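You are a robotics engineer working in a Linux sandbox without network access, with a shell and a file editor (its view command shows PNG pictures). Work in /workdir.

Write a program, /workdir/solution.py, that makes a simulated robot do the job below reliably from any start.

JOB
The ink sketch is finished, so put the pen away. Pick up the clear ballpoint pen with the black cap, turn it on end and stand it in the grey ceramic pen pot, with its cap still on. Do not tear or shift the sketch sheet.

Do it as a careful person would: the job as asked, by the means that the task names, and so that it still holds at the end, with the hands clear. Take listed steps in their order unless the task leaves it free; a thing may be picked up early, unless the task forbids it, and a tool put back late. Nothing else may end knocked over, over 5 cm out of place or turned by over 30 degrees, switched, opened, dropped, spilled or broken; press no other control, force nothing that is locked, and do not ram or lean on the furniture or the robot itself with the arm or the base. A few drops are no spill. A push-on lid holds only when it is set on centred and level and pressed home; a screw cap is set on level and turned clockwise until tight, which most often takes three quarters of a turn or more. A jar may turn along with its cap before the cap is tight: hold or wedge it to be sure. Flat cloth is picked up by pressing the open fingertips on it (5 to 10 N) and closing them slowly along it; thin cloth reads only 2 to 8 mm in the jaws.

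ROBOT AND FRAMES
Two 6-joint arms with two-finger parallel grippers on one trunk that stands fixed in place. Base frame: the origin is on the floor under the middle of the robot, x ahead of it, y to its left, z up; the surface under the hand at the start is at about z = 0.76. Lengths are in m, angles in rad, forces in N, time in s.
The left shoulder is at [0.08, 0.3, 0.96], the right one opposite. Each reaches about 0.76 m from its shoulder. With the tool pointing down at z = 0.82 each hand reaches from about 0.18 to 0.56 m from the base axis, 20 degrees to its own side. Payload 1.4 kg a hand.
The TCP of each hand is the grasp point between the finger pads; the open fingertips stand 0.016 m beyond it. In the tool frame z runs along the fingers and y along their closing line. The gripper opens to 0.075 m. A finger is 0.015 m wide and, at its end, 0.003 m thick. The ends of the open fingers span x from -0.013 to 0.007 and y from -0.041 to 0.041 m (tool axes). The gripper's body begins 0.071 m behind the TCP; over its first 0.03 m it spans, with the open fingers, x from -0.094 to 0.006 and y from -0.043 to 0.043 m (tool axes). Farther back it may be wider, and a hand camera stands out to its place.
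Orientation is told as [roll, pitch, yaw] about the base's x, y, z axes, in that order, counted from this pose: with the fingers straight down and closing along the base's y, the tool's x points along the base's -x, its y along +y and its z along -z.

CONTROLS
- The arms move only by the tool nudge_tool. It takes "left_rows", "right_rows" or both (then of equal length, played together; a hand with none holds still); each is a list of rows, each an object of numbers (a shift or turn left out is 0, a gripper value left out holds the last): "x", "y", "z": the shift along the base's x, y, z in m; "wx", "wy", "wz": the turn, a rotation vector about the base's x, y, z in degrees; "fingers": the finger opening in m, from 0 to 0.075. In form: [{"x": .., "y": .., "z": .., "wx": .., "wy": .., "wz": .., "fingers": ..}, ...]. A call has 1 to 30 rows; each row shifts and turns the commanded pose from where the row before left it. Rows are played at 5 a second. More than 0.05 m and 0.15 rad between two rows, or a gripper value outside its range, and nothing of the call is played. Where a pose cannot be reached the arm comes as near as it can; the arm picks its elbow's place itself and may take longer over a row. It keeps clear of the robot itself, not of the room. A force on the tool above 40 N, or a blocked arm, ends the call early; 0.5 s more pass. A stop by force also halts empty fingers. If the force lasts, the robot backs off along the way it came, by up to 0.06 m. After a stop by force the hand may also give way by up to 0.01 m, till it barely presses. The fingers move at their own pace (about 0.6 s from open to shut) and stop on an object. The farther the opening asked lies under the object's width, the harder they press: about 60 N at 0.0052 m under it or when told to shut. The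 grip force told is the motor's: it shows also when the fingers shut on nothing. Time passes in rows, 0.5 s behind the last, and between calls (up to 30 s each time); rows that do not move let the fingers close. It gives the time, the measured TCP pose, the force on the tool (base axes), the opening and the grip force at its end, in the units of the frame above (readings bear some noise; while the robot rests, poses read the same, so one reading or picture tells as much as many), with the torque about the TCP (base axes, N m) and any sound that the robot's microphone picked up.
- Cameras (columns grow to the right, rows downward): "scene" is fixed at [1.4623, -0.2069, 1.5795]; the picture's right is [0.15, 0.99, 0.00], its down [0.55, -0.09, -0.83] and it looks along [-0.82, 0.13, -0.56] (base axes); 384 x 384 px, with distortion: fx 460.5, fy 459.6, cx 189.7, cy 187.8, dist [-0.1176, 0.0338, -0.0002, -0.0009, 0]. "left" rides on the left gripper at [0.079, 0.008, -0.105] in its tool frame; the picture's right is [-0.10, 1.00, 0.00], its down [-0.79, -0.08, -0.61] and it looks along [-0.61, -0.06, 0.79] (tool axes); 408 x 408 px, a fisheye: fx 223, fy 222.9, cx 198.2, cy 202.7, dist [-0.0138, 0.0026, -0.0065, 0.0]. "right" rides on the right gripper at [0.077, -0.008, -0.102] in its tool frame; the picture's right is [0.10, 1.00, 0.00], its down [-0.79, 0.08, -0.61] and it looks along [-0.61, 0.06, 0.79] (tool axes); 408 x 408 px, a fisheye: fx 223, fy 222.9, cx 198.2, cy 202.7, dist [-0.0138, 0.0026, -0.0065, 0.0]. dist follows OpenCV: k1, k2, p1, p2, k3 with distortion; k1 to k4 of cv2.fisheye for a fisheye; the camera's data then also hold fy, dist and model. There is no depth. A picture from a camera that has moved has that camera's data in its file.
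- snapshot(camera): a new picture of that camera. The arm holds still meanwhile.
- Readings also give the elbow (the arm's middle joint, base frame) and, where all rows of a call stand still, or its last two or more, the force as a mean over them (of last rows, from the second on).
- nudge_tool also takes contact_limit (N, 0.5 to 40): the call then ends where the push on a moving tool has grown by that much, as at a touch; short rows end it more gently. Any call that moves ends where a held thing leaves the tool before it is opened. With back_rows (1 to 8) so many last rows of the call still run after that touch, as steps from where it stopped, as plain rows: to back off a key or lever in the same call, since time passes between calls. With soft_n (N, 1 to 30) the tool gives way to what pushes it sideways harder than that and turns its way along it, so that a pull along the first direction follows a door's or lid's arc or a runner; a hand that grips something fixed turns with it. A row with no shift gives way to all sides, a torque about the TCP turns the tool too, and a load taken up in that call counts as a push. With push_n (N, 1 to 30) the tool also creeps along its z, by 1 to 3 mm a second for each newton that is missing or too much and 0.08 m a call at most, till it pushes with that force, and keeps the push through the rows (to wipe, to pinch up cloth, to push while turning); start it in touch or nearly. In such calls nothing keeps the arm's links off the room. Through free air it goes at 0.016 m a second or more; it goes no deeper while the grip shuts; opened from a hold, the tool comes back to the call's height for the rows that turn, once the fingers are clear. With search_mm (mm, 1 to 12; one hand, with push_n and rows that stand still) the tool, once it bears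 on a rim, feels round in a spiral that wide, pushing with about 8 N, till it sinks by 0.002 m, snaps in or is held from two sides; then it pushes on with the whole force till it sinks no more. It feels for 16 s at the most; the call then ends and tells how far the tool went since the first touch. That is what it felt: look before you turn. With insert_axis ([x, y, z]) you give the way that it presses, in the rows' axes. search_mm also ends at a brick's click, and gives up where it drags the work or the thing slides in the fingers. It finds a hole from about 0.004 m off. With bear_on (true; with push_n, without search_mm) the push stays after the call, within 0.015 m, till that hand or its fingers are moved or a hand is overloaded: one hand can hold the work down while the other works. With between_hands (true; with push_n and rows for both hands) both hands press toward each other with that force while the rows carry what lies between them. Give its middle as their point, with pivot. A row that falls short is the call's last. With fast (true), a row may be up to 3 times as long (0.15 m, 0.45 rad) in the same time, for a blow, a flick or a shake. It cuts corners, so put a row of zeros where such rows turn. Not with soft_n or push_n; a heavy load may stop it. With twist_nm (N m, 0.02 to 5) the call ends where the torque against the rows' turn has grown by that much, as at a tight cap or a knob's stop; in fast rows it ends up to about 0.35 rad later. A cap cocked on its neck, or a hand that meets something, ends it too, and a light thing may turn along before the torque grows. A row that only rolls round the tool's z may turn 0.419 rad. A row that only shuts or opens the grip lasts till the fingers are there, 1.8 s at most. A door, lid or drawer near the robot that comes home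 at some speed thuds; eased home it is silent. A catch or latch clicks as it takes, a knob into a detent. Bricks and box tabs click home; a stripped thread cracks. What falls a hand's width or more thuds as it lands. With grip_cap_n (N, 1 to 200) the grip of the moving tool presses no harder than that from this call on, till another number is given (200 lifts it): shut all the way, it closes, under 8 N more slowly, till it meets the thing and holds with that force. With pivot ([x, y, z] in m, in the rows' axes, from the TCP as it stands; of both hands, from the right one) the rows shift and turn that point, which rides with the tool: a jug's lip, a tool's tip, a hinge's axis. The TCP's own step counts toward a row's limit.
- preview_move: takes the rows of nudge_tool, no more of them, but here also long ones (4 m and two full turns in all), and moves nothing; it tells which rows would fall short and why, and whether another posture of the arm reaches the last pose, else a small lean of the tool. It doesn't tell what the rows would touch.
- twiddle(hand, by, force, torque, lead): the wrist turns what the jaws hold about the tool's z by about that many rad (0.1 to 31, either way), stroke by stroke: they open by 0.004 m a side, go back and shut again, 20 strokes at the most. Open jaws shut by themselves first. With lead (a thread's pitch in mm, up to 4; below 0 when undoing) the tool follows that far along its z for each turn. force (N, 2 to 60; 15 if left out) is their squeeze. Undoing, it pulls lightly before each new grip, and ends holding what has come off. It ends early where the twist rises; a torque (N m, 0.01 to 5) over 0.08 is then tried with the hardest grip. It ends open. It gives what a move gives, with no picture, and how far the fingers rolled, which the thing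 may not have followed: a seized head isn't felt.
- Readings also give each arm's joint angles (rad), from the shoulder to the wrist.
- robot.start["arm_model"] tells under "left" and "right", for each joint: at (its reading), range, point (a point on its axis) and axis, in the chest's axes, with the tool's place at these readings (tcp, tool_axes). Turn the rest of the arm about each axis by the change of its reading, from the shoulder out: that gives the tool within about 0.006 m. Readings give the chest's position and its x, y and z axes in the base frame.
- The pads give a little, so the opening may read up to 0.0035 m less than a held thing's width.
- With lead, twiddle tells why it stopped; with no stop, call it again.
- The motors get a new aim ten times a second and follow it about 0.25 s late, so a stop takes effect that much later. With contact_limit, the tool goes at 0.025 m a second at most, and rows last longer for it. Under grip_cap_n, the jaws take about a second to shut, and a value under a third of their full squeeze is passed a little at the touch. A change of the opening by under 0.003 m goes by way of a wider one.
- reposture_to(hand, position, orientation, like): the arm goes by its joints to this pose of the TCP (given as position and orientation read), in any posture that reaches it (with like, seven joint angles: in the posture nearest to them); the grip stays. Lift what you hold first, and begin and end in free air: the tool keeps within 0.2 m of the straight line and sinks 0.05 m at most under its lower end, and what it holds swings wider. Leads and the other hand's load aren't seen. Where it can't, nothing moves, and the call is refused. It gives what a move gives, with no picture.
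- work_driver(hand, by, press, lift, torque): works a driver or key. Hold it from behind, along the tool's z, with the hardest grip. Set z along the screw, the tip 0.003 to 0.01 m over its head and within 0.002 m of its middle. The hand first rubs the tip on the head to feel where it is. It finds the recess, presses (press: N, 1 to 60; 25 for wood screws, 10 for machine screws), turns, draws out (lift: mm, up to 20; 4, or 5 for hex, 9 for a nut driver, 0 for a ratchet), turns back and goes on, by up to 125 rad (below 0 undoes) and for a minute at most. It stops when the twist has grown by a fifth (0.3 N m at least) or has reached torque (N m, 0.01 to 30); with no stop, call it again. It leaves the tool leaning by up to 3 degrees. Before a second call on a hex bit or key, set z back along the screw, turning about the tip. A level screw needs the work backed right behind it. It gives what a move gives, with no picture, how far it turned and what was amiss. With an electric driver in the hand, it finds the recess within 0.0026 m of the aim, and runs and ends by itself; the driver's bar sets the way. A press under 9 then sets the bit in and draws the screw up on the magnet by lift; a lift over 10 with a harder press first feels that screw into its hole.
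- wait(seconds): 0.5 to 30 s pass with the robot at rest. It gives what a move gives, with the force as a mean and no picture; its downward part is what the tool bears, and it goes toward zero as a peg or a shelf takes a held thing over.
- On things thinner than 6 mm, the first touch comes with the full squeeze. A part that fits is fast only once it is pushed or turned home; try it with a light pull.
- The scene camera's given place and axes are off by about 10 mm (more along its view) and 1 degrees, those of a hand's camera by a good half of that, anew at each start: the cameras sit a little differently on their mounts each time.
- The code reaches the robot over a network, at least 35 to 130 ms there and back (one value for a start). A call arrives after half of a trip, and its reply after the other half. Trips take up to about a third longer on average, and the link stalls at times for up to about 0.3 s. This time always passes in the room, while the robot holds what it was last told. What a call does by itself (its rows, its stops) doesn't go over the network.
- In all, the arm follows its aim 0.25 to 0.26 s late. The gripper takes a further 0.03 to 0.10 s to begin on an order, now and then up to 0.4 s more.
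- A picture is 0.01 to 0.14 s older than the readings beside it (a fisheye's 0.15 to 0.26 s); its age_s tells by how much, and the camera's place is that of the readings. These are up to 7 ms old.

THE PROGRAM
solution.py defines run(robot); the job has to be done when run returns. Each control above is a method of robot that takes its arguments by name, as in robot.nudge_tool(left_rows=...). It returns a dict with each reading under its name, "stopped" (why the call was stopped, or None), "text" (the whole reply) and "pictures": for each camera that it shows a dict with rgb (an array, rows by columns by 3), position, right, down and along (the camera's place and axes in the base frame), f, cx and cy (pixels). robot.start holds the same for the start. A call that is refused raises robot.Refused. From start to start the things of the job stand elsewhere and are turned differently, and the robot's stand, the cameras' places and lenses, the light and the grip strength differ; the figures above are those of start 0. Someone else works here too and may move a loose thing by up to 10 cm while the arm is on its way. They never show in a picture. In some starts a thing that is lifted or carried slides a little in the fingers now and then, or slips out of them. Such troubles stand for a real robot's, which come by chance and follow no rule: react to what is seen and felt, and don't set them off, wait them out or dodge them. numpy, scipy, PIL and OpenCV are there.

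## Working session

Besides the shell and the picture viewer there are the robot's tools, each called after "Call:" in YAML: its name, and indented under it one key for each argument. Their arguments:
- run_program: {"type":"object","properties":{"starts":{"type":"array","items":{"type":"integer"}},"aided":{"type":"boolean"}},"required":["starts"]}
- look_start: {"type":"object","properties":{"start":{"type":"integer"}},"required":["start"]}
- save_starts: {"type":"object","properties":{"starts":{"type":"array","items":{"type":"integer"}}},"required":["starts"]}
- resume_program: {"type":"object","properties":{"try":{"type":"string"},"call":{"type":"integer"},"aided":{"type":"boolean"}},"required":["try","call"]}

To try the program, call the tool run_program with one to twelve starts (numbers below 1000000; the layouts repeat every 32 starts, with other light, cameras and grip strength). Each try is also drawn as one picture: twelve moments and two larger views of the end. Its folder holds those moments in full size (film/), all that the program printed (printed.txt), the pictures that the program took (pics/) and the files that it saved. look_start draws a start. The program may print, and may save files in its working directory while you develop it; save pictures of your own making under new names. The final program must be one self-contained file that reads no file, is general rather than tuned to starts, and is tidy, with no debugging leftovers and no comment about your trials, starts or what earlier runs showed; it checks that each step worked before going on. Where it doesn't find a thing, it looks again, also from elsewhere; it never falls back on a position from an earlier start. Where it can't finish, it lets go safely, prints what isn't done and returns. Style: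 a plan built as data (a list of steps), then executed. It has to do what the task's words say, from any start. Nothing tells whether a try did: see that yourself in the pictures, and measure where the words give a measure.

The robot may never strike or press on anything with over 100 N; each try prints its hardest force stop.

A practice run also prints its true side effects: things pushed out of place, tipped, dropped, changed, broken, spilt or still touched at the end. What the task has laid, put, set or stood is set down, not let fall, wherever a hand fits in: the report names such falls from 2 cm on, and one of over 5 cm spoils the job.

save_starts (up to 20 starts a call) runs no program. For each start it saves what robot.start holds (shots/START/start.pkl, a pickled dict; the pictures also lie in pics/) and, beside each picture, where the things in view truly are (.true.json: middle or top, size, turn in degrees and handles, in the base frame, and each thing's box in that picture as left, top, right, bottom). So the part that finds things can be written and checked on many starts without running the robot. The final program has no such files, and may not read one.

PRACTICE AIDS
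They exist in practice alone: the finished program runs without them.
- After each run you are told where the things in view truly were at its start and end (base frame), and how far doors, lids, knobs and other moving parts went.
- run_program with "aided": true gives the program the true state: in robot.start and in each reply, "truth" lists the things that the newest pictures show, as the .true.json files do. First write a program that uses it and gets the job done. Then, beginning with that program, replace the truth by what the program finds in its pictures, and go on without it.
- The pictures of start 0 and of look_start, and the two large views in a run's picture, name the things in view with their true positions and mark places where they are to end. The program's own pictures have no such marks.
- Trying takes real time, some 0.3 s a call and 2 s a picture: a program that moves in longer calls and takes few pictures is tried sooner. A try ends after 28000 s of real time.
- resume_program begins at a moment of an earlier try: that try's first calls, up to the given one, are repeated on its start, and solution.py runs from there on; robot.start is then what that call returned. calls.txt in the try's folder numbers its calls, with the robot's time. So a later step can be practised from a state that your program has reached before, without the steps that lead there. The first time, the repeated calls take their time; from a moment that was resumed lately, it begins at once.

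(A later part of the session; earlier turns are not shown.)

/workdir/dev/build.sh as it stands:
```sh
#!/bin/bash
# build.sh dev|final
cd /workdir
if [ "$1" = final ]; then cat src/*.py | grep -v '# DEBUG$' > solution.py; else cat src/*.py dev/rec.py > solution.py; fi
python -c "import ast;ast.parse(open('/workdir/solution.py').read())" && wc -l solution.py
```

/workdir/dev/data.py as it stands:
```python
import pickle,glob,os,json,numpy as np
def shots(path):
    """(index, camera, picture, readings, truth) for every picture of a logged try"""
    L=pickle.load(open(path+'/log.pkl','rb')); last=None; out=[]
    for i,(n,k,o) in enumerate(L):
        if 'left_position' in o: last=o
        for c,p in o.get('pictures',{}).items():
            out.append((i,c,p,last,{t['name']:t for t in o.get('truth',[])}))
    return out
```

```bash
cd /workdir && cat src/g_plan.py src/h_job.py
```

```text
# ---------------------------------------------------------------- planning

HOVER = 0.07                        # above the pen, for the first close look
RIM_GAP = 0.02                      # between the pen's tip and the rim, on the way in
STAND_OFF = 0.07                    # short of the pot, for the close look
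ROOMY = 0.03                        # a margin that needs no bettering
CAP_GAP = 0.036                     # from the pinch to the cap, which the fingers must not wedge off

STANDING_GRIPS = [Grip(BARREL - CAP_GAP, True, np.radians(lean)) for lean in (20, 10)]
CARRYING_GRIPS = [Grip(to_tip, tip_side, np.radians(lean)) for to_tip in (BARREL - CAP_GAP, 0.065, 0.04)
                  for tip_side in (False, True) for lean in (0, 10, -10, 20, -20, 30, -30)]


def grip_pose(grip, pen, height=0.0):
    """The pose that pinches a lying pen, or one above it. The fingers lean toward the tip."""
    point = pen.mouth + (BARREL - grip.to_tip) * level(pen.heading) + height * UP
    if grip.tip_side:
        return Pose(point, pen.heading + np.pi, -grip.lean)
    return Pose(point, pen.heading, grip.lean)


def entry_pose(grip, rim, yaw, tilt, height, short=0.0):
    """The pose that holds the pen on end, its tip at a height over the rim and so far short of the pot."""
    behind = short + (grip.to_tip - POT_DEPTH / 2) * np.sin(tilt)
    point = rim - np.multiply.outer(behind, np.ones(3)) * level(yaw) \
        + np.multiply.outer(height + grip.to_tip * np.cos(tilt), UP)
    return Pose(point, yaw, np.pi / 2 - grip.lean + tilt)


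def hand_room(pose, beside):
    """How far the hand stays from things as tall as the pot, given how far places lie beside them."""
    parts, radii = hand_parts(pose)
    over = parts[..., 2] - TABLE_Z - POT_HEIGHT
    return (np.hypot(np.maximum(beside(parts), 0), np.maximum(over, 0)) - radii).min(-1)


def beside_pot(pot):
    return lambda points: np.linalg.norm((points - pot.rim)[..., :2], axis=-1) - POT_RADIUS


def merit(margin):
    """Margins as scores to be added up: 0 when roomy, falling ever faster as they shrink."""
    return -np.maximum(1 - margin / ROOMY, 0) ** 2


def strict_merit(margin):
    return np.where(margin > 0.003, 3 * merit(margin), -np.inf)


def reach_merit(side, *poses):
    return strict_merit(np.minimum.reduce([reach_margin(side, pose) for pose in poses]))


def room_merit(side, pose, table):
    """How well a pose keeps off what stands on the table, and off where the hand was held back before."""
    snagged = sum(np.maximum(1 - apart(pose, snag) / 0.2, 0) for snag in table.snags[side])
    return merit(hand_room(pose, table.headroom)) - 5 * snagged


def grip_merit(side, grip, pen, table, pot):
    """How well a hand can take, or lay down, a pen that lies there."""
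    low = grip_pose(grip, pen)
    score = reach_merit(side, low, shifted(low, HOVER * UP)) + room_merit(side, low, table)
    return score + strict_merit(hand_room(low, beside_pot(pot))) if pot else score


def best_entry(side, grip, pot, table):
    """The merit, yaw and tilt of the best way for a hand to bring the pen into the pot."""
    turn, tilt = np.radians(grid(np.arange(-90, 91, 5), [0, -8, 8, 15]))
    yaw = azimuth(pot.rim - shoulder(side)) + turn
    rim = np.append(pot.rim[:2], TABLE_Z + POT_HEIGHT)
    short, over, inside = (entry_pose(grip, rim, yaw, tilt, *where)
                           for where in ((RIM_GAP, STAND_OFF), (RIM_GAP + 0.02,), (-POT_DEPTH,)))
    stretch = max(np.linalg.norm((rim - shoulder(side))[:2]) - 0.6, 0)
    scores = reach_merit(side, short, over, inside) + room_merit(side, inside, table) \
        - 0.2 * turn ** 2 - 5 * np.abs(tilt) - 30 * stretch
    best = np.argmax(scores)
    return scores[best], yaw[best], tilt[best]


def resting_places(table, pot, origin):
    """Ways for the pen to lie on a free spot, and the merit of each: best on bare wood, on the way to the pot."""
    points = table_points(0.016).reshape(-1, 3) + (PEN_AXIS_Z - TABLE_Z) * UP
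    points = points[table.clearance(points) > 0.02]
    index, heading = grid(np.arange(len(points)), np.radians(np.arange(-180, 180, 10)))
    line = points[index, None] + np.linspace(-CAP, BARREL, 9)[:, None] * level(heading)[:, None]
    clearance = table.clearance(line).min(-1)
    if pot:
        clearance = np.minimum(clearance, beside_pot(pot)(line).min(-1) - 0.05)
    free = clearance > 0.015
    scores = 8 * merit(clearance[free] / 2) - 2 * (table.off_paper(line[free]) == 0).any(-1)
    mouths, goal = points[index[free]], pot.rim if pot else origin
    way = np.linalg.norm(mouths - origin, axis=-1) + np.linalg.norm(mouths - goal, axis=-1)
    return Pen(mouths, heading[free], 1.0), scores - 10 * (way - np.linalg.norm(goal - origin))


def best_place(places, scores):
    best = np.argmax(scores)
    return scores[best], Pen(places.mouth[best], places.heading[best], 1.0)


def make_plan(pen, pot, table, held, regrasp):
    """The steps that take the pen to the pot, from the table or from the hand that holds it."""
    finishers = {(side, grip): best_entry(side, grip, pot, table)[0] - 1.5 * rank
                 for side in SHOULDER_Y for rank, grip in enumerate(STANDING_GRIPS)}
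    finishers = {hold: score for hold, score in finishers.items() if score > -np.inf}
    if held:
        starters = {held: 0.0}
    else:
        starters = {(side, grip): grip_merit(side, grip, pen, table, pot) - grip.lean ** 2 + 5 * grip.to_tip
                    for side in SHOULDER_Y for grip in CARRYING_GRIPS}

    def opening(side, grip):
        return [] if held else [Step("pick", side, {"grip": grip})]

    def ending(side):
        return [Step("stand", side, {}), Step("confirm", side, {}), Step("park", side, {})]

    options = [(starters[hold] + finishers[hold], opening(*hold) + ending(hold[0]))
               for hold in finishers if hold in starters and not regrasp]
    places, place_scores = resting_places(table, pot, pen.mouth)
    if len(place_scores):
        retake = {hold: score + grip_merit(*hold, places, table, pot) for hold, score in finishers.items()}
        for giver in sorted(starters, key=starters.get, reverse=True)[:12]:
            laying = starters[giver] + place_scores + grip_merit(*giver, places, table, pot)
            for (taker, grip), taking in retake.items():
                score, place = best_place(places, laying + taking)
                relay = [Step("lay", giver[0], {"place": place}), Step("pick", taker, {"grip": grip})]
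                options.append((score - 2, opening(*giver) + relay + ending(taker)))
    score, plan = max(options, key=lambda option: option[0], default=(-np.inf, []))
    return plan if score > -np.inf else []


def make_retreat(pen, pot, table, held):
    """The steps that leave the hands empty and clear when the job cannot be finished."""
    plan = [Step("park", side, {}) for side in SHOULDER_Y]
    if held:
        places, scores = resting_places(table, pot, pen.mouth)
        if len(scores):
            _, place = best_place(places, scores + grip_merit(*held, places, table, pot))
            plan.insert(0, Step("lay", held[0], {"place": place}))
    return plan


# ---------------------------------------------------------------- the job

VIEWPOINTS = [(side, Pose(np.array(point), *np.radians(turn))) for side, point, turn in [
    ("right", (0.38, -0.25, 1.05), (0, 32)),
    ("right", (0.34, -0.12, 1.03), (35, 12)),
    ("left", (0.38, 0.22, 1.03), (-20, 22)),
    ("left", (0.30, 0.32, 1.01), (0, 6)),
    ("left", (0.52, 0.14, 1.00), (-20, 30)),
    ("left", (0.36, 0.08, 0.99), (-50, 10)),
    ("left", (0.42, 0.36, 1.02), (30, 30)),
    ("left", (0.32, 0.33, 1.00), (70, 18)),
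    ("right", (0.52, -0.14, 1.00), (20, 30)),
    ("right", (0.30, -0.32, 1.01), (0, 6)),
    ("right", (0.52, -0.32, 1.03), (-10, 35)),
]]
USUAL_VIEWPOINTS = 4
PICK_OPENING = 0.034
EASED_OPENING = 0.02                # frees the pen while the fingertips are still within the rim
NUDGED = 0.12                       # how far someone may have moved a thing since it was seen
ROUNDS = 10


class Job:
    """What the robot knows of the scene, and the steps that a plan is made of."""

    def __init__(self, robot):
        self.robot = robot
        self.hands = {side: Hand(robot, side) for side in SHOULDER_Y}
        self.pen = self.pot = self.table = None
        self.doubted = []               # where a close look did not bear a sighting out
        self.regrasp = False            # the pen does not sit in the fingers as it should
        self.done = False

    @property
    def held(self):
        """The side and the grip that hold the pen, or None."""
        return next(((side, hand.grip) for side, hand in self.hands.items() if hand.grip), None)

    def park(self, hand):
        rest = Pose(np.array([0.32, 1.1 * SHOULDER_Y[hand.side], 1.0]), 0.0, 0.2)
        if np.linalg.norm(hand.aim.point - rest.point) > 0.06:
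            hand.travel(rest)

    def take_turn(self, side):
        """The hand of that side, with the other one out of its way."""
        for other in self.hands.values():
            if other.side != side:
                self.park(other)
        return self.hands[side]

    def survey(self):
        """Look the table over for the pen, the pot and free room; from more places while one is missing."""
        views, pens, pots = {side: [] for side in self.hands}, [], []

        def study(view):
            for found, sightings in ((None if self.held else find_pen(view), pens), (find_pot(view), pots)):
                if found:
                    doubts = sum(np.linalg.norm(found[0] - place) < 0.06 for place in self.doubted)
                    trust = 2 * found.score - 1 - np.linalg.norm(found[0] - view.place) - 0.3 * doubts
                    sightings.append((trust, found))

        for count, (side, pose) in enumerate(VIEWPOINTS):
            sure = [any(trust > 0.3 for trust, _ in sightings) for sightings in (pens, pots)]
            if count >= USUAL_VIEWPOINTS and (sure[0] or self.held) and sure[1]:
                break
            if any(apart(pose, snag) < 0.1 for snag in self.hands[side].snags):
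                continue
            hand = self.take_turn(side)
            hand.travel(pose)
            views[side].append(hand.look())
            study(views[side][-1])
        else:
            for hand in self.hands.values():
                self.park(hand)
            study(View(self.robot.snapshot(camera="scene")["pictures"]["scene"]))
        pen, self.pot = (max(s, key=lambda sighting: sighting[0])[1] if s else None for s in (pens, pots))
        self.table = TableMap(views.values(), pen, {side: hand.snags for side, hand in self.hands.items()})
        self.pen = self.pen if self.held else pen

    def room_at_pot(self, view, pose):
        """How far a pose keeps the hand from the pot, which is looked for again if it may have come close."""
        if not self.pot:
            return np.inf
        if hand_room(pose, beside_pot(self.pot)) < NUDGED:
            pot = find_pot(view, near=self.pot.rim) or find_pot(view)
            if pot and np.linalg.norm(pot.rim - self.pot.rim) < NUDGED:
                self.pot = pot
        return hand_room(pose, beside_pot(self.pot))

    def see_pen(self, hand, grip, table_error=0.0):
        """Look at the pen from close by. Tells how far the pinch is off, along the pen and across it."""
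        view = hand.look()
        view.place -= table_error * UP
        pen = find_pen(view, near=self.pen)
        if pen is None:
            self.doubted.append(self.pen.mouth)
            self.pen = None
            raise Setback("the pen is not where it was seen")
        self.pen = pen
        goal = grip_pose(grip, pen)
        margin = min(reach_margin(hand.side, goal), self.room_at_pot(view, goal))
        if margin < 0 or abs(wrap(goal.yaw - hand.pose.yaw)) > 0.6:
            raise Setback("the pen does not lie as planned")
        offset = hand.pose.point - goal.point
        print(f"  pen seen {pen.mouth.round(3)} {np.degrees(pen.heading):.0f} s {pen.score:.2f} off {(1000 * offset).round()}")  # DEBUG
        return abs(offset @ level(pen.heading)), abs(offset @ level(pen.heading + np.pi / 2))

    def pick(self, hand, grip):
        """Take the lying pen by its barrel."""
        hand.travel(grip_pose(grip, self.pen, HOVER))
        hand.fingers(PICK_OPENING)
        self.see_pen(hand, grip)
        hand.move(grip_pose(grip, self.pen, HOVER))
        hand.come_down(grip_pose(grip, self.pen, 0.035))
        self.see_pen(hand, grip)
        for _ in range(4):
            hand.come_down(grip_pose(grip, self.pen, 0.02))
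            along, across = self.see_pen(hand, grip)
            if along < 0.012 and across < 0.005:
                break
        else:
            raise Setback("the fingers do not line up with the pen")

        if not hand.sink(PEN_AXIS_Z - 0.02):
            raise Setback("the fingers did not meet the table")
        table_error = hand.pose.point[2] - PEN_AXIS_Z
        print(f"  table error {table_error * 1000:.1f}")  # DEBUG
        self.see_pen(hand, grip, table_error)
        for _ in range(4):
            hand.come_down(grip_pose(grip, self.pen, table_error + 0.007))
            hand.sink(PEN_AXIS_Z + table_error + 0.0008)
            along, across = self.see_pen(hand, grip, table_error)
            if along < 0.006 and across < 0.005:
                break
        else:
            raise Setback("the fingers do not line up with the pen")

        hand.fingers(0.0)
        if not hand.holds_pen:
            raise Setback("the fingers did not close on the pen")
        hand.grip = grip
        hand.lift(0.05, pace=0.01)
        hand.look()  # DEBUG

    def lay(self, hand, place):
        """Lay the held pen down on the table."""
        grip = hand.grip
        hand.travel(grip_pose(grip, place, HOVER))
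        if self.room_at_pot(hand.look(), grip_pose(grip, place)) < 0:
            raise Setback("the pot stands in the way")
        hand.come_down(grip_pose(grip, place, 0.022))
        if not hand.sink(PEN_AXIS_Z - 0.02):
            raise Setback("the pen did not meet the table")
        print(f"  lay error {(hand.pose.point[2] - PEN_AXIS_Z) * 1000:.1f}")  # DEBUG
        hand.fingers(PICK_OPENING)
        hand.grip, self.pen, self.regrasp = None, None, False
        hand.lift(HOVER, pace=0.01)
        self.pen = find_pen(hand.look(), near=place)
        if self.pen is None:
            raise Setback("the pen does not lie where it was laid")

    def see_pot(self, hand, anywhere=False):
        view = hand.look()
        pot = find_pot(view, near=self.pot.rim) or (anywhere and find_pot(view))
        print(f"  pot seen {pot and (pot.rim.round(3), round(pot.score, 2))}")  # DEBUG
        if not pot:
            if anywhere:
                self.doubted.append(self.pot.rim)
                self.pot = None
            raise Setback("the pot is not where it was seen")
        self.pot = pot
        return view

    def face_pot(self, hand):
        """Bring the held pen, on end, before the pot. Gives the yaw and the tilt for going in."""
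        for _ in range(4):
            score, yaw, tilt = best_entry(hand.side, hand.grip, self.pot, self.table)
            if score == -np.inf:
                raise Setback("the pot is out of this hand's reach")
            rim = np.append(self.pot.rim[:2], TABLE_Z + POT_HEIGHT)
            before = entry_pose(hand.grip, rim, yaw, tilt, RIM_GAP + 0.015, STAND_OFF)
            hand.travel(before._replace(pitch=np.radians(55)))
            self.see_pot(hand, anywhere=True)
            if np.linalg.norm((self.pot.rim - rim)[:2]) < 0.02:
                return yaw, tilt
        raise Setback("the pot does not stay in one place")

    def stand(self, hand):
        """Turn the held pen on end, lower it into the pot until it stands, and let go."""
        grip = hand.grip
        yaw, tilt = self.face_pot(hand)

        def entry(height, short=0.005):
            return entry_pose(grip, self.pot.rim, yaw, tilt, height, short)

        hand.come_down(entry(0, STAND_OFF))
        self.see_pot(hand)
        for _ in range(3):
            hand.come_down(entry(RIM_GAP))
            blocked = hand.sink(entry(-0.025).point[2], pace=0.003)
            view = self.see_pot(hand)
            pinch = hand.pose.point
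            tip = pinch + grip.to_tip * pen_direction(grip, hand.axes)
            centred = np.linalg.norm((pinch - entry(0).point)[:2]) < 0.012
            print(f"  entry blocked {blocked} off {((pinch - entry(0).point) * 1000).round()}")  # DEBUG
            if pen_enters(view, self.pot, pinch, tip) and centred and not blocked:
                break
        else:
            self.regrasp = True
            raise Setback("the pen does not go into the pot")

        hand.lift(entry(0.025 - POT_DEPTH).point[2] - pinch[2], pace=0.005)
        if not hand.sink(entry(-POT_DEPTH - 0.025).point[2]):
            self.regrasp = True
            raise Setback("the pen did not meet the pot's floor")
        print(f"  floor {((hand.pose.point - entry(-POT_DEPTH).point) * 1000).round()}")  # DEBUG
        hand.look()  # DEBUG
        hand.lift(0.006)
        hand.fingers(EASED_OPENING)
        hand.grip = self.pen = None
        hand.lift(0.02, pace=0.005)
        hand.fingers(PICK_OPENING)
        hand.move(shifted(hand.aim, -0.1 * hand.aim_axes[:, 2]), pace=0.01)

    def confirm(self, hand):
        """See, from beside the pot, that the pen stands in it."""
        grip = STANDING_GRIPS[0]
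        rim = np.append(self.pot.rim[:2], TABLE_Z + POT_HEIGHT)
        _, yaw, _ = best_entry(hand.side, grip, self.pot, self.table)
        for turn in (0, 0.5, -0.5):
            pose = entry_pose(grip, rim, yaw + turn, 0.0, -0.02, 0.11)
            if reach_margin(hand.side, pose) > 0.005:
                hand.travel(pose)
                view = hand.look()
                pot = find_pot(view, near=rim) or find_pot(view)
                print(f"  standing {pot and (round(pot.score, 2), round(standing_score(view, pot), 2))}")  # DEBUG
                if pot and standing_score(view, pot) > 0.55:
                    self.done = True
                    return
        raise Setback("the pen is not seen in the pot")

    def recover(self):
        """After a setback: keep a pen that is still held, and bring the hands up."""
        for hand in self.hands.values():
            if hand.grip:
                hand.fingers(0.0)
                if not hand.holds_pen:
                    hand.grip, self.pen, self.regrasp = None, None, False
            if not hand.grip and hand.opening < 0.025:
                hand.fingers(PICK_OPENING)
            at_pot = hand.aim.pitch > np.radians(50)
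            rise = TABLE_Z + (POT_HEIGHT + 0.03 if at_pot else 0.06) - lowest_point(hand.aim, hand.grip)
            if rise > 0.005:
                hand.lift(rise)

    def next_plan(self):
        """Look round as far as needed, and plan the rest of the job."""
        if not (self.pot and (self.pen or self.held)):
            self.survey()
        if not self.pot:
            raise Setback("the pot was not found")
        if not (self.pen or self.held):
            side = min(SHOULDER_Y, key=lambda s: np.linalg.norm(self.pot.rim - shoulder(s)))
            return [Step("confirm", side, {}), Step("park", side, {})]
        plan = make_plan(self.pen, self.pot, self.table, self.held, self.regrasp)
        if not plan:
            self.doubted += [self.pen.mouth, self.pot.rim]
            self.pot = None
            raise Setback("no way to take the pen to the pot was found")
        return plan

    def attempt(self, planner):
        """Run the steps of one plan, up to the first setback."""
        try:
            self.recover()
            for step in planner():
                print(f"{step.action}: {step.side} hand")
                print("  ", step.details)  # DEBUG
                getattr(self, step.action)(self.take_turn(step.side), **step.details)
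        except (Setback, self.robot.Refused) as setback:
            print("setback:", setback)


def run(robot):
    job = Job(robot)
    for _ in range(ROUNDS):
        job.attempt(job.next_plan)
        if job.done:
            loose = any(hand.popped for hand in job.hands.values())
            print("the pen stands in the pot" + ("; not done: its cap was heard to come loose" if loose else ""))
            return
    job.attempt(lambda: make_retreat(job.pen, job.pot, job.table, job.held))
    print("not done: the pen does not stand in the pot")
```

```bash
cd /workdir && ls; ls dev; cat dev/faults.py dev/mkfault.py dev/show.py dev/sub.py; ls -d */ | head; find . -maxdepth 2 -name '022*' | head
```

```text
dev
pics
runs
shots
solution.py
src
start0
base.py
build.sh
calls.py
cam.py
data.py
e1.py
e2.py
e3.py
e4.py
faults.py
h.png
kin.py
m0.png
m1.png
m2.png
m3.png
mkfault.py
mont.py
msgs.py
rec.py
show.py
sub.py
summ.py
t_all.py
t_any.py
t_cand.py
t_cast.py
t_close.py
t_cover.py
t_enter.py
t_far.py
t_feat.py
t_gap.py
t_map.py
t_moved.py
t_near.py
t_pens.py
t_plan.py
t_rel.py
t_route.py
t_stand.py
t_survey.py
t_weak.py
track.py
vis.py
x1.py
x2.py


# ---- dev only: fault injection
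def inject(robot):
    name=None
    for t in robot.start.get('truth',[]):
        if t['name']=='pen pot':
            for (x,y),n in FAULTS.items():
                if abs(x-t['centre'][0])+abs(y-t['centre'][1])<0.003: name=n
    print('FAULT',name)
    if not name: return
    G=globals(); S=dict(n=0,done=False)
    kind,*arg=name.split(':'); arg=[float(a) for a in arg]
    def drop(hand):
        robot.nudge_tool(**{hand.side+'_rows':[{'fingers':0.03}]*3}); hand.note(robot.nudge_tool(**{hand.side+'_rows':[{'fingers':0.0}]*4}))
        S['done']=True; print('dropped at',hand.pose.point.round(3))
    if kind=='drop':      # drop:k:share  k-th travel with the pen
        old=Hand.travel
        def travel(hand,goal):
            if hand.grip and not S['done']:
                S['n']+=1
                if S['n']==arg[0]:
                    P=waypoints(hand.aim,route(hand.side,hand.aim,hand.unwound(goal),hand.grip),0.03)
                    hand.follow(P[1:max(2,int(len(P)*arg[1]))]); drop(hand); raise Setback('held thing left')
            old(hand,goal)
        Hand.travel=travel
    if kind=='droppot':   # at the k-th look at the pot
        old=Job.see_pot
        def see_pot(job,hand,anywhere=False):
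            S['n']+=1
            if S['n']==arg[0]: drop(hand)
            return old(job,hand,anywhere)
        Job.see_pot=see_pot
    if kind in('pen','pot'):
        old=Job.survey
        def survey(job):
            old(job)
            if not S['done']:
                S['done']=True; d=np.array([arg[0],arg[1],0])
                if kind=='pen': job.pen=Pen(job.pen.mouth+d,wrap(job.pen.heading+np.radians(arg[2])),1.0)
                else: job.pot=job.pot._replace(rim=job.pot.rim+d)
        Job.survey=survey
    if kind=='views': G['USUAL_VIEWPOINTS']=99
    if kind=='giveup': G['ROUNDS']=2; G['pen_enters']=lambda *a:False
    if kind=='nopot':
        old=Job.stand
        def stand(job,hand):
            G['find_pot']=lambda *a,**k:None; old(job,hand)
        Job.stand=stand; G['ROUNDS']=2
    if kind=='slide':     # slide:k:mm:deg  the k-th pick really holds otherwise
        old=Job.pick
        def pick(job,hand,grip):
            S['n']+=1
            if S['n']!=arg[0]: return old(job,hand,grip)
            old(job,hand,grip._replace(to_tip=grip.to_tip+arg[1]/1000,lean=grip.lean+np.radians(arg[2]))); hand.grip=grip
        Job.pick=pick
import sys,glob,pickle,subprocess,json
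F={}
for a in sys.argv[1:]:
    s,n=a.split('='); s=int(s)%32
    fs=[f for f in glob.glob('/workdir/runs/*/log.pkl') if '/018_' not in f and int(f.split('start')[1].split('/')[0])%32==s]
    L=pickle.load(open(sorted(fs)[-1],'rb'))
    c=[t for t in L[0][2]['truth'] if t['name']=='pen pot'][0]['centre']; F[(c[0],c[1])]=n
subprocess.run(['/workdir/dev/build.sh','dev'])
s=open('/workdir/solution.py').read().replace('    try: _run(r)','    inject(r)\n    try: _run(r)')
open('/workdir/solution.py','w').write(s+open('/workdir/dev/faults.py').read()+f'FAULTS={F}\n'); print(F)
"""show.py run idx... : pictures with pot fit / pen fit"""
from vis import *
def views(run):
    mounts={}; out={}
    for i,c,p,o,T in shots('/workdir/runs/'+run):
        if i: out[i]=(mk(c,p,o,mounts),c,o,T)
    return out
if __name__=='__main__':
    ims=[]; mode=sys.argv[1]; V=None
    for a in sys.argv[2:]:
        if 'start' in a: V=views(a); run=a; continue
        v,c,o,T=V[int(a)]; pen=pot=None
        if mode=='pot': pot=find_pot(v,np.array(T['pen pot']['centre'])+.045*UP) if 'pen pot' in T else find_pot(v); t=pot_err(pot,T)
        elif mode=='pen': pen=find_pen(v); t=pen_err(pen,T)
        else: t=''
        ims.append(draw(v,pen,pot,k=2,txt=f'{run} {a} {t}'))
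    ims=[cv2.resize(i,(544,544),interpolation=cv2.INTER_AREA) if len(ims)<=6 else cv2.resize(i,(420,420),interpolation=cv2.INTER_AREA) for i in ims]
    sheet(ims,3 if len(ims)<=6 else 4)
def sub(p,*pairs):
    p='/workdir/src/'+p; s=open(p).read()
    for a,b in pairs:
        assert s.count(a)==1,(p,a,s.count(a)); s=s.replace(a,b)
    open(p,'w').write(s)
def between(p,a,b,new):
    p='/workdir/src/'+p; s=open(p).read(); i=s.index(a); j=s.index(b,i); open(p,'w').write(s[:i]+new+s[j:])
dev/
pics/
runs/
shots/
src/
start0/
./runs/022_start3
./runs/022_start128462
./runs/022_start160020
./runs/022_start7
./runs/022_start15
./runs/022_start96132
./runs/022_start19
./runs/022_start128198
./runs/022_start160165
```

```bash
cd /workdir && cat runs/022_start15/notes.txt | head -150; cat dev/vis.py dev/rec.py
```

```text
[0] FAULT drop:2:0.9
[10] pick: left hand
[10]    {'grip': Grip(to_tip=0.09, tip_side=False, lean=np.float64(0.17453292519943295))}
[13]   pen seen [0.491 0.185 0.765] -68 s 1.00 off [-5. -7. 72.]
[17]   pen seen [0.492 0.185 0.765] -68 s 1.00 off [ 1. -2. 37.]
[21]   pen seen [0.493 0.186 0.765] -67 s 1.00 off [-1. -1. 19.]
[35]   table error 0.3
[36]   pen seen [0.493 0.187 0.765] -67 s 1.00 off [ 0. -2.  0.]
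[43]   pen seen [0.493 0.187 0.765] -67 s 1.00 off [1. 1. 1.]
[46] lay: left hand
[46]    {'place': Pen(mouth=array([ 0.384, -0.024,  0.765]), heading=np.float64(-1.3962634015954636), score=1.0)}
[66]   lay error 1.9
[69] pick: right hand
[69]    {'grip': Grip(to_tip=0.09, tip_side=True, lean=np.float64(0.3490658503988659))}
[73]   pen seen [ 0.386 -0.022  0.765] -82 s 1.00 off [-0. -6. 72.]
[77]   pen seen [ 0.384 -0.02   0.765] -83 s 1.00 off [ 5. -0. 36.]
[81]   pen seen [ 0.383 -0.015  0.765] -82 s 1.00 off [ 1. -6. 19.]
[92]   table error 6.5
[93]   pen seen [ 0.382 -0.019  0.765] -82 s 1.00 off [ 2. -1.  7.]
[101]   pen seen [ 0.382 -0.019  0.765] -82 s 1.00 off [1. 1. 8.]
[104] stand: right hand
[104]    {}
[107] dropped at [ 0.421 -0.26   0.974]
[107] setback: held thing left
[118] pick: right hand
[118]    {'grip': Grip(to_tip=0.04, tip_side=True, lean=np.float64(-0.3490658503988659))}
[121]   pen seen [ 0.444 -0.224  0.765] -158 s 0.89 off [10.  8. 73.]
[125] setback: the pen is not where it was seen
[135] pick: right hand
[135]    {'grip': Grip(to_tip=0.065, tip_side=True, lean=np.float64(-0.5235987755982988))}
[138]   pen seen [ 0.436 -0.223  0.765] -158 s 0.90 off [18.  7. 73.]
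[142]   pen seen [ 0.437 -0.226  0.765] -157 s 0.74 off [ 1.  4. 32.]
[146]   pen seen [ 0.427 -0.233  0.765] -158 s 0.57 off [11.  6. 20.]
[162]   table error -0.5
[163] setback: the pen does not lie as planned
[164] pick: right hand
[164]    {'grip': Grip(to_tip=0.09, tip_side=True, lean=np.float64(0.3490658503988659))}
[168] setback: the pen is not where it was seen
[193] pick: right hand
[193]    {'grip': Grip(to_tip=0.04, tip_side=True, lean=np.float64(-0.3490658503988659))}
[196]   pen seen [ 0.44  -0.227  0.765] -158 s 0.82 off [ 3.  1. 72.]
[200]   pen seen [ 0.442 -0.228  0.765] -158 s 0.81 off [-1.  1. 32.]
[204] setback: the pen is not where it was seen
[230] pick: right hand
[230]    {'grip': Grip(to_tip=0.04, tip_side=True, lean=np.float64(-0.3490658503988659))}
[233]   pen seen [ 0.438 -0.228  0.765] -158 s 0.73 off [ 2.  1. 71.]
[237]   pen seen [ 0.44  -0.228  0.765] -158 s 0.79 off [ 0. -1. 32.]
[241]   pen seen [ 0.431 -0.231  0.765] -157 s 0.61 off [ 8.  3. 20.]
[257]   table error -0.9
[258]   pen seen [ 0.431 -0.234  0.765] -158 s 0.65 off [ 9.  4. -1.]
[265] setback: the pen is not where it was seen
[291] pick: right hand
[291]    {'grip': Grip(to_tip=0.04, tip_side=True, lean=np.float64(-0.3490658503988659))}
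[294]   pen seen [ 0.439 -0.228  0.765] -158 s 0.80 off [ 2. -1. 71.]
[298]   pen seen [ 0.433 -0.23   0.765] -158 s 0.66 off [ 7.  3. 31.]
[302]   pen seen [ 0.432 -0.233  0.765] -158 s 0.59 off [ 2.  4. 20.]
[318]   table error -0.6
[319] setback: the pen is not where it was seen
[345] pick: right hand
[345]    {'grip': Grip(to_tip=0.065, tip_side=True, lean=np.float64(-0.3490658503988659))}
[348]   pen seen [ 0.444 -0.223  0.765] -158 s 0.91 off [-4. -5. 72.]
[352]   pen seen [ 0.431 -0.229  0.765] -159 s 0.70 off [15.  5. 32.]
[356]   pen seen [ 0.434 -0.23   0.765] -158 s 0.68 off [-2.  3. 19.]
[372]   table error -0.8
[373] setback: the pen is not where it was seen
[399] pick: right hand
[399]    {'grip': Grip(to_tip=0.04, tip_side=True, lean=np.float64(-0.3490658503988659))}
[402]   pen seen [ 0.442 -0.225  0.765] -158 s 0.83 off [12.  8. 71.]
[406]   pen seen [ 0.428 -0.234  0.765] -159 s 0.60 off [16.  9. 30.]
[410]   pen seen [ 0.437 -0.232  0.765] -158 s 0.80 off [-9. -1. 20.]
[427]   table error -0.9
[428] setback: the pen is not where it was seen
[454] pick: right hand
[454]    {'grip': Grip(to_tip=0.04, tip_side=True, lean=np.float64(-0.3490658503988659))}
[457]   pen seen [ 0.442 -0.225  0.765] -158 s 0.86 off [12.  8. 70.]
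[461]   pen seen [ 0.429 -0.232  0.765] -158 s 0.57 off [15.  9. 30.]
[465]   pen seen [ 0.434 -0.233  0.765] -158 s 0.65 off [-5. -0. 20.]
[482]   table error -0.8
[483]   pen seen [ 0.436 -0.232  0.765] -157 s 0.65 off [-6. -0. -1.]
[491]   pen seen [ 0.428 -0.236  0.765] -158 s 0.56 off [9. 3. 0.]
[498]   pen seen [ 0.433 -0.233  0.765] -157 s 0.58 off [-8. -0. -0.]
[505]   pen seen [ 0.428 -0.237  0.765] -158 s 0.56 off [ 6.  2. -0.]
[513] setback: the pen is not where it was seen
[514] park: left hand
[514]    {}
[515] park: right hand
[515]    {}
[515] not done: the pen does not stand in the pot
import sys,os,pickle,json,time,glob
sys.path.insert(0,'/workdir/dev')
import numpy as np, cv2
from PIL import Image
from data import shots
src=''.join(open(f).read() for f in sorted(glob.glob('/workdir/src/*.py')))
exec(compile(src,'src','exec'))
np.set_printoptions(precision=4,suppress=True,linewidth=200)
def rd(o,h): return np.array(o[h+'_position']),Rotation.from_euler('xyz',o[h+'_orientation']).as_matrix()@np.diag([-1.,1,-1]),o[h+'_gripper_width']
def mk(c,pic,o,mounts=None):
    v=View(pic)
    if c!='scene':
        m=Mount() if mounts is None else mounts.setdefault(c,Mount())
        t,A,w=rd(o,c); m.learn(v,t,A,w); v.shift=m.shift
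        v.place=v.place+A@m.shift; v.hide_gripper(t,A,w)
    v.rgb=pic['rgb']; return v
def starts():
    for s in sorted(map(int,os.listdir('/workdir/shots'))):
        d=pickle.load(open(f'/workdir/shots/{s}/start.pkl','rb')); T={}
        for c in ('scene','left','right'):
            for t in json.load(open(f'/workdir/shots/{s}/pics/000_{c}.true.json'))['things']: T[t['name']]=t
        for c,p in d['pictures'].items(): yield s,c,p,d,T
def pen_err(p,T):
    if p is None: return None
    if 'pen cap' not in T or 'ballpoint pen' not in T: return '?',round(p.score,2)
    a,b=np.array(T['ballpoint pen']['centre']),np.array(T['pen cap']['centre']); h=azimuth(a-b); e=p.mouth-(b+0.019*level(h))
    return 'al %.0f lat %.0f ang %.1f s %.2f'%(e@level(h)*1e3,e@level(h+np.pi/2)*1e3,np.degrees(wrap(p.heading-h)),p.score)
def pot_err(p,T):
    if p is None: return None
    if 'pen pot' not in T: return '?',p.rim,round(p.score,2)
    return '%s ax %s s %.2f'%(((p.rim-T['pen pot']['centre']-0.045*UP)*1e3).round(),np.degrees(p.axis[:2]).round(),p.score)
def draw(v,pen=None,pot=None,k=2,txt=''):
    im=cv2.resize(np.ascontiguousarray(v.rgb),None,fx=k,fy=k,interpolation=cv2.INTER_CUBIC)
    def dots(P,c):
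        for q in v.project(P): cv2.circle(im,tuple(int(x) for x in (q+.5)*k),1,c,-1)
    if pen: dots(pen.mouth+np.array([-CAP,0,.03,.06,.09,BARREL])[:,None]*level(pen.heading),(255,0,0))
    if pot: dots(pot_outline(v,pot.rim,pot.axis),(255,0,0)); dots(pot_ring(v,pot.rim,pot.axis,POT_RADIUS-POT_WALL),(0,255,0))
    cv2.putText(im,txt,(3,12),0,.45,(255,255,0))
    return cv2.resize(im,(408*k,408*k))
def sheet(ims,cols,out='/workdir/dev/h.png'):
    while len(ims)%cols: ims.append(0*ims[0])
    Image.fromarray(np.vstack([np.hstack(ims[i:i+cols]) for i in range(0,len(ims),cols)])).save(out)


# ---- dev only
import pickle
class Rec:
    def __init__(s,r): s.r=r; s.log=[('start',{},r.start)]; s.start=r.start; s.Refused=r.Refused
    def __getattr__(s,n):
        f=getattr(s.r,n)
        def g(**k):
            o=f(**k); s.log.append((n,k,o)); return o
        return g
_run=run
_print=print
def run(robot):
    r=Rec(robot); notes=[]
    def note(*a):
        t=' '.join(map(str,a)); notes.append(f'[{len(r.log)-1}] {t}')
        if not t.startswith(' ') and not t.endswith(' hand'): _print(t)
    globals()['print']=note
    try: _run(r)
    finally:
        pickle.dump(r.log,open('log.pkl','wb')); open('notes.txt','w').write('\n'.join(notes)+'\n')
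```

```bash
cd /workdir && cat runs/017_start13/notes.txt | head -150; cat dev/t_all.py
```

```text
[0] FAULT droppot:2
[10] pick: left hand
[10]    {'grip': Grip(to_tip=0.09, tip_side=False, lean=np.float64(0.3490658503988659))}
[13]   pen seen [0.498 0.178 0.765] -67 s 1.00 off [18.  3. 71.]
[17]   pen seen [0.495 0.177 0.765] -67 s 1.00 off [ 5.  0. 37.]
[21]   pen seen [0.495 0.177 0.765] -67 s 1.00 off [-0.  1. 21.]
[33]   table error 4.8
[34]   pen seen [0.494 0.181 0.765] -67 s 1.00 off [ 2. -4.  5.]
[42]   pen seen [0.494 0.181 0.765] -67 s 1.00 off [-1. -2.  5.]
[45] lay: left hand
[45]    {'place': Pen(mouth=array([ 0.368, -0.072,  0.765]), heading=np.float64(-1.3962634015954636), score=1.0)}
[61]   lay error 9.0
[64] pick: right hand
[64]    {'grip': Grip(to_tip=0.09, tip_side=True, lean=np.float64(0.3490658503988659))}
[68]   pen seen [ 0.377 -0.08   0.765] -85 s 1.00 off [ 0. -1. 74.]
[72]   pen seen [ 0.377 -0.073  0.765] -84 s 1.00 off [ 1. -5. 36.]
[76]   pen seen [ 0.376 -0.069  0.765] -84 s 1.00 off [ 3. -5. 20.]
[87]   table error 6.2
[88]   pen seen [ 0.374 -0.077  0.765] -82 s 0.82 off [2. 2. 6.]
[95]   pen seen [ 0.374 -0.075  0.765] -82 s 0.70 off [-2. -3.  7.]
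[98] stand: right hand
[98]    {}
[100]   pot seen (array([ 0.47 , -0.334,  0.827]), 1.0)
[103] dropped at [ 0.398 -0.327  0.971]
[104]   pot seen (array([ 0.47 , -0.332,  0.827]), 0.87)
[107]   pot seen (array([ 0.469, -0.333,  0.822]), 0.86)
[128]   pot seen (array([ 0.479, -0.336,  0.828]), 0.71)
[128]   entry blocked False off [ -9.   3. -32.]
[128]   enters: inside -0.09 (6) before 0.00 (43) off 0.0045
[148]   pot seen (array([ 0.478, -0.335,  0.829]), 0.78)
[148]   entry blocked False off [  1.  -2. -26.]
[148]   enters: inside -0.04 (8) before -0.00 (28) off -0.0020
[167]   pot seen (array([ 0.477, -0.334,  0.829]), 0.82)
[167]   entry blocked False off [  3.  -2. -25.]
[167]   enters: inside -0.05 (10) before 0.01 (20) off -0.0090
[167] setback: the pen does not go into the pot
[194] confirm: left hand
[194]    {}
[194] setback: the pen is not seen in the pot
[219] confirm: right hand
[219]    {}
[221]   standing (0.92, np.float64(0.26))
[223]   standing (0.69, np.float64(0.03))
[223] setback: the pen is not seen in the pot
[249] setback: no way to take the pen to the pot was found
[274] confirm: left hand
[274]    {}
[276]   standing (0.57, np.float64(0.45))
[278]   standing (0.78, np.float64(0.33))
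[280]   standing None
[280] setback: the pen is not seen in the pot
[307] confirm: left hand
[307]    {}
[309]   standing (0.66, np.float64(0.37))
[311]   standing (0.69, np.float64(0.25))
[313]   standing (0.63, np.float64(0.01))
[313] setback: the pen is not seen in the pot
[340] confirm: left hand
[340]    {}
[342]   standing (0.6, np.float64(0.36))
[344]   standing (0.67, np.float64(0.44))
[346]   standing (0.61, np.float64(0.4))
[346] setback: the pen is not seen in the pot
[373] pick: right hand
[373]    {'grip': Grip(to_tip=0.065, tip_side=True, lean=np.float64(-0.5235987755982988))}
[376]   pen seen [ 0.494 -0.292  0.765] -165 s 0.78 off [-7.  6. 70.]
[380]   pen seen [ 0.475 -0.303  0.765] -168 s 0.65 off [21. 11. 32.]
[384]   pen seen [ 0.466 -0.307  0.765] -168 s 0.56 off [10.  4. 18.]
[403]   table error -7.9
[404]   pen seen [ 0.484 -0.304  0.765] -168 s 0.73 off [-7. -0. -8.]
[413] setback: the pen is not where it was seen
[439] pick: right hand
[439]    {'grip': Grip(to_tip=0.04, tip_side=True, lean=np.float64(-0.5235987755982988))}
[442]   pen seen [ 0.489 -0.293  0.765] -165 s 0.89 off [-3.  9. 70.]
[446] setback: the pen is not where it was seen
[472] pick: right hand
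[472]    {'grip': Grip(to_tip=0.04, tip_side=True, lean=np.float64(-0.5235987755982988))}
[475]   pen seen [ 0.479 -0.297  0.765] -165 s 0.70 off [ 6. 10. 69.]
[479] setback: the pen is not where it was seen
[480] park: left hand
[480]    {}
[481] park: right hand
[481]    {}
[481] not done: the pen does not stand in the pot
"""pen + pot finders over logged aided runs: low tails, false finds"""
from show import *
from multiprocessing import Pool
import re
def one(run):
    V=views(run); notes=open(f'/workdir/runs/{run}/notes.txt').read()
    closes={int(i) for i in re.findall(r'\[(\d+)\]\s+(?:pen seen|setback: the pen is not where)',notes)}
    R=dict(close=[],pen=[],pot=[]); pen=pot=None
    L=pickle.load(open(f'/workdir/runs/{run}/log.pkl','rb'))
    for i,(v,c,o,T) in V.items():
        th=L[i][2].get('truth',[]); a=T.get('ballpoint pen')
        caps=[np.array(t['centre']) for t in th if t['name']=='pen cap' and a and np.linalg.norm(np.array(t['centre'])-a['centre'])<0.08]
        if a and caps: h=azimuth(np.array(a['centre'])-caps[0]); pen=Pen((caps[0]+0.019*level(h))*[1,1,0]+[0,0,PEN_AXIS_Z],h,1) if a['centre'][2]<0.775 else None
        if 'pen pot' in T: pot=np.array(T['pen pot']['centre'])+.045*UP
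        if i in closes and pen:
            p=find_pen(v,pen); R['close'].append((p.score if p else 0,run,i,round(np.degrees(wrap(p.heading-pen.heading))) if p else None))
        elif c=='scene' or any(apart(Pose(rd(o,c)[0]+PINCH*rd(o,c)[1][:,2],q.yaw,q.pitch),q)<0.02 for s,q in VIEWPOINTS if s==c):
            if 'P' in MODE:
                p=find_pen(v)
                if p: R['pen'].append((round(2*p.score-1-np.linalg.norm(p.mouth-v.place),2),bool(pen and np.linalg.norm(p.mouth-pen.mouth)<0.1),i))
            if 'Q' in MODE:
                p=find_pot(v)
                if p: R['pot'].append((round(2*p.score-1-np.linalg.norm(p.rim-v.place),2),bool(pot is not None and np.linalg.norm(p.rim-pot)<0.1),i))
    return run,R
MODE=sys.argv[1]
if __name__=='__main__':
    runs=[f.split('/')[-2] for pat in sys.argv[2:] for f in sorted(glob.glob(f'/workdir/runs/{pat}*/log.pkl'))]
    res=Pool(2).map(one,runs); C=sorted(c for r,R in res for c in R['close'])
    print(len(C),'mean %.3f'%np.mean([c[0] for c in C]),[(round(c[0],2),c[1][1:3]+'/'+c[1][9:],c[2],c[3]) for c in C[:14]]); print('angle',[(round(c[0],2),c[1],c[2],c[3]) for c in C if c[3] and abs(c[3])>8])
    for k in('pen','pot'):
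        X=[(r[1:3]+'/'+r[9:],max([t for t,ok,i in R[k] if ok],default=-9),sum(ok for t,ok,i in R[k]),max([t for t,ok,i in R[k] if not ok],default=-9),sum(not ok for t,ok,i in R[k])) for r,R in res]
        if any(x[2] for x in X): print(k,'true',sum(x[2] for x in X),'false',sum(x[4] for x in X),'worst true',[(x[0],float(x[1])) for x in sorted(X,key=lambda x:x[1])[:4]],'best false',[(x[0],float(x[3])) for x in sorted(X,key=lambda x:-x[3])[:4]])
```

```bash
cd /workdir/dev && python show.py pen 022_start15 121 125 142 146 258 265
```

```text
(no output)
```

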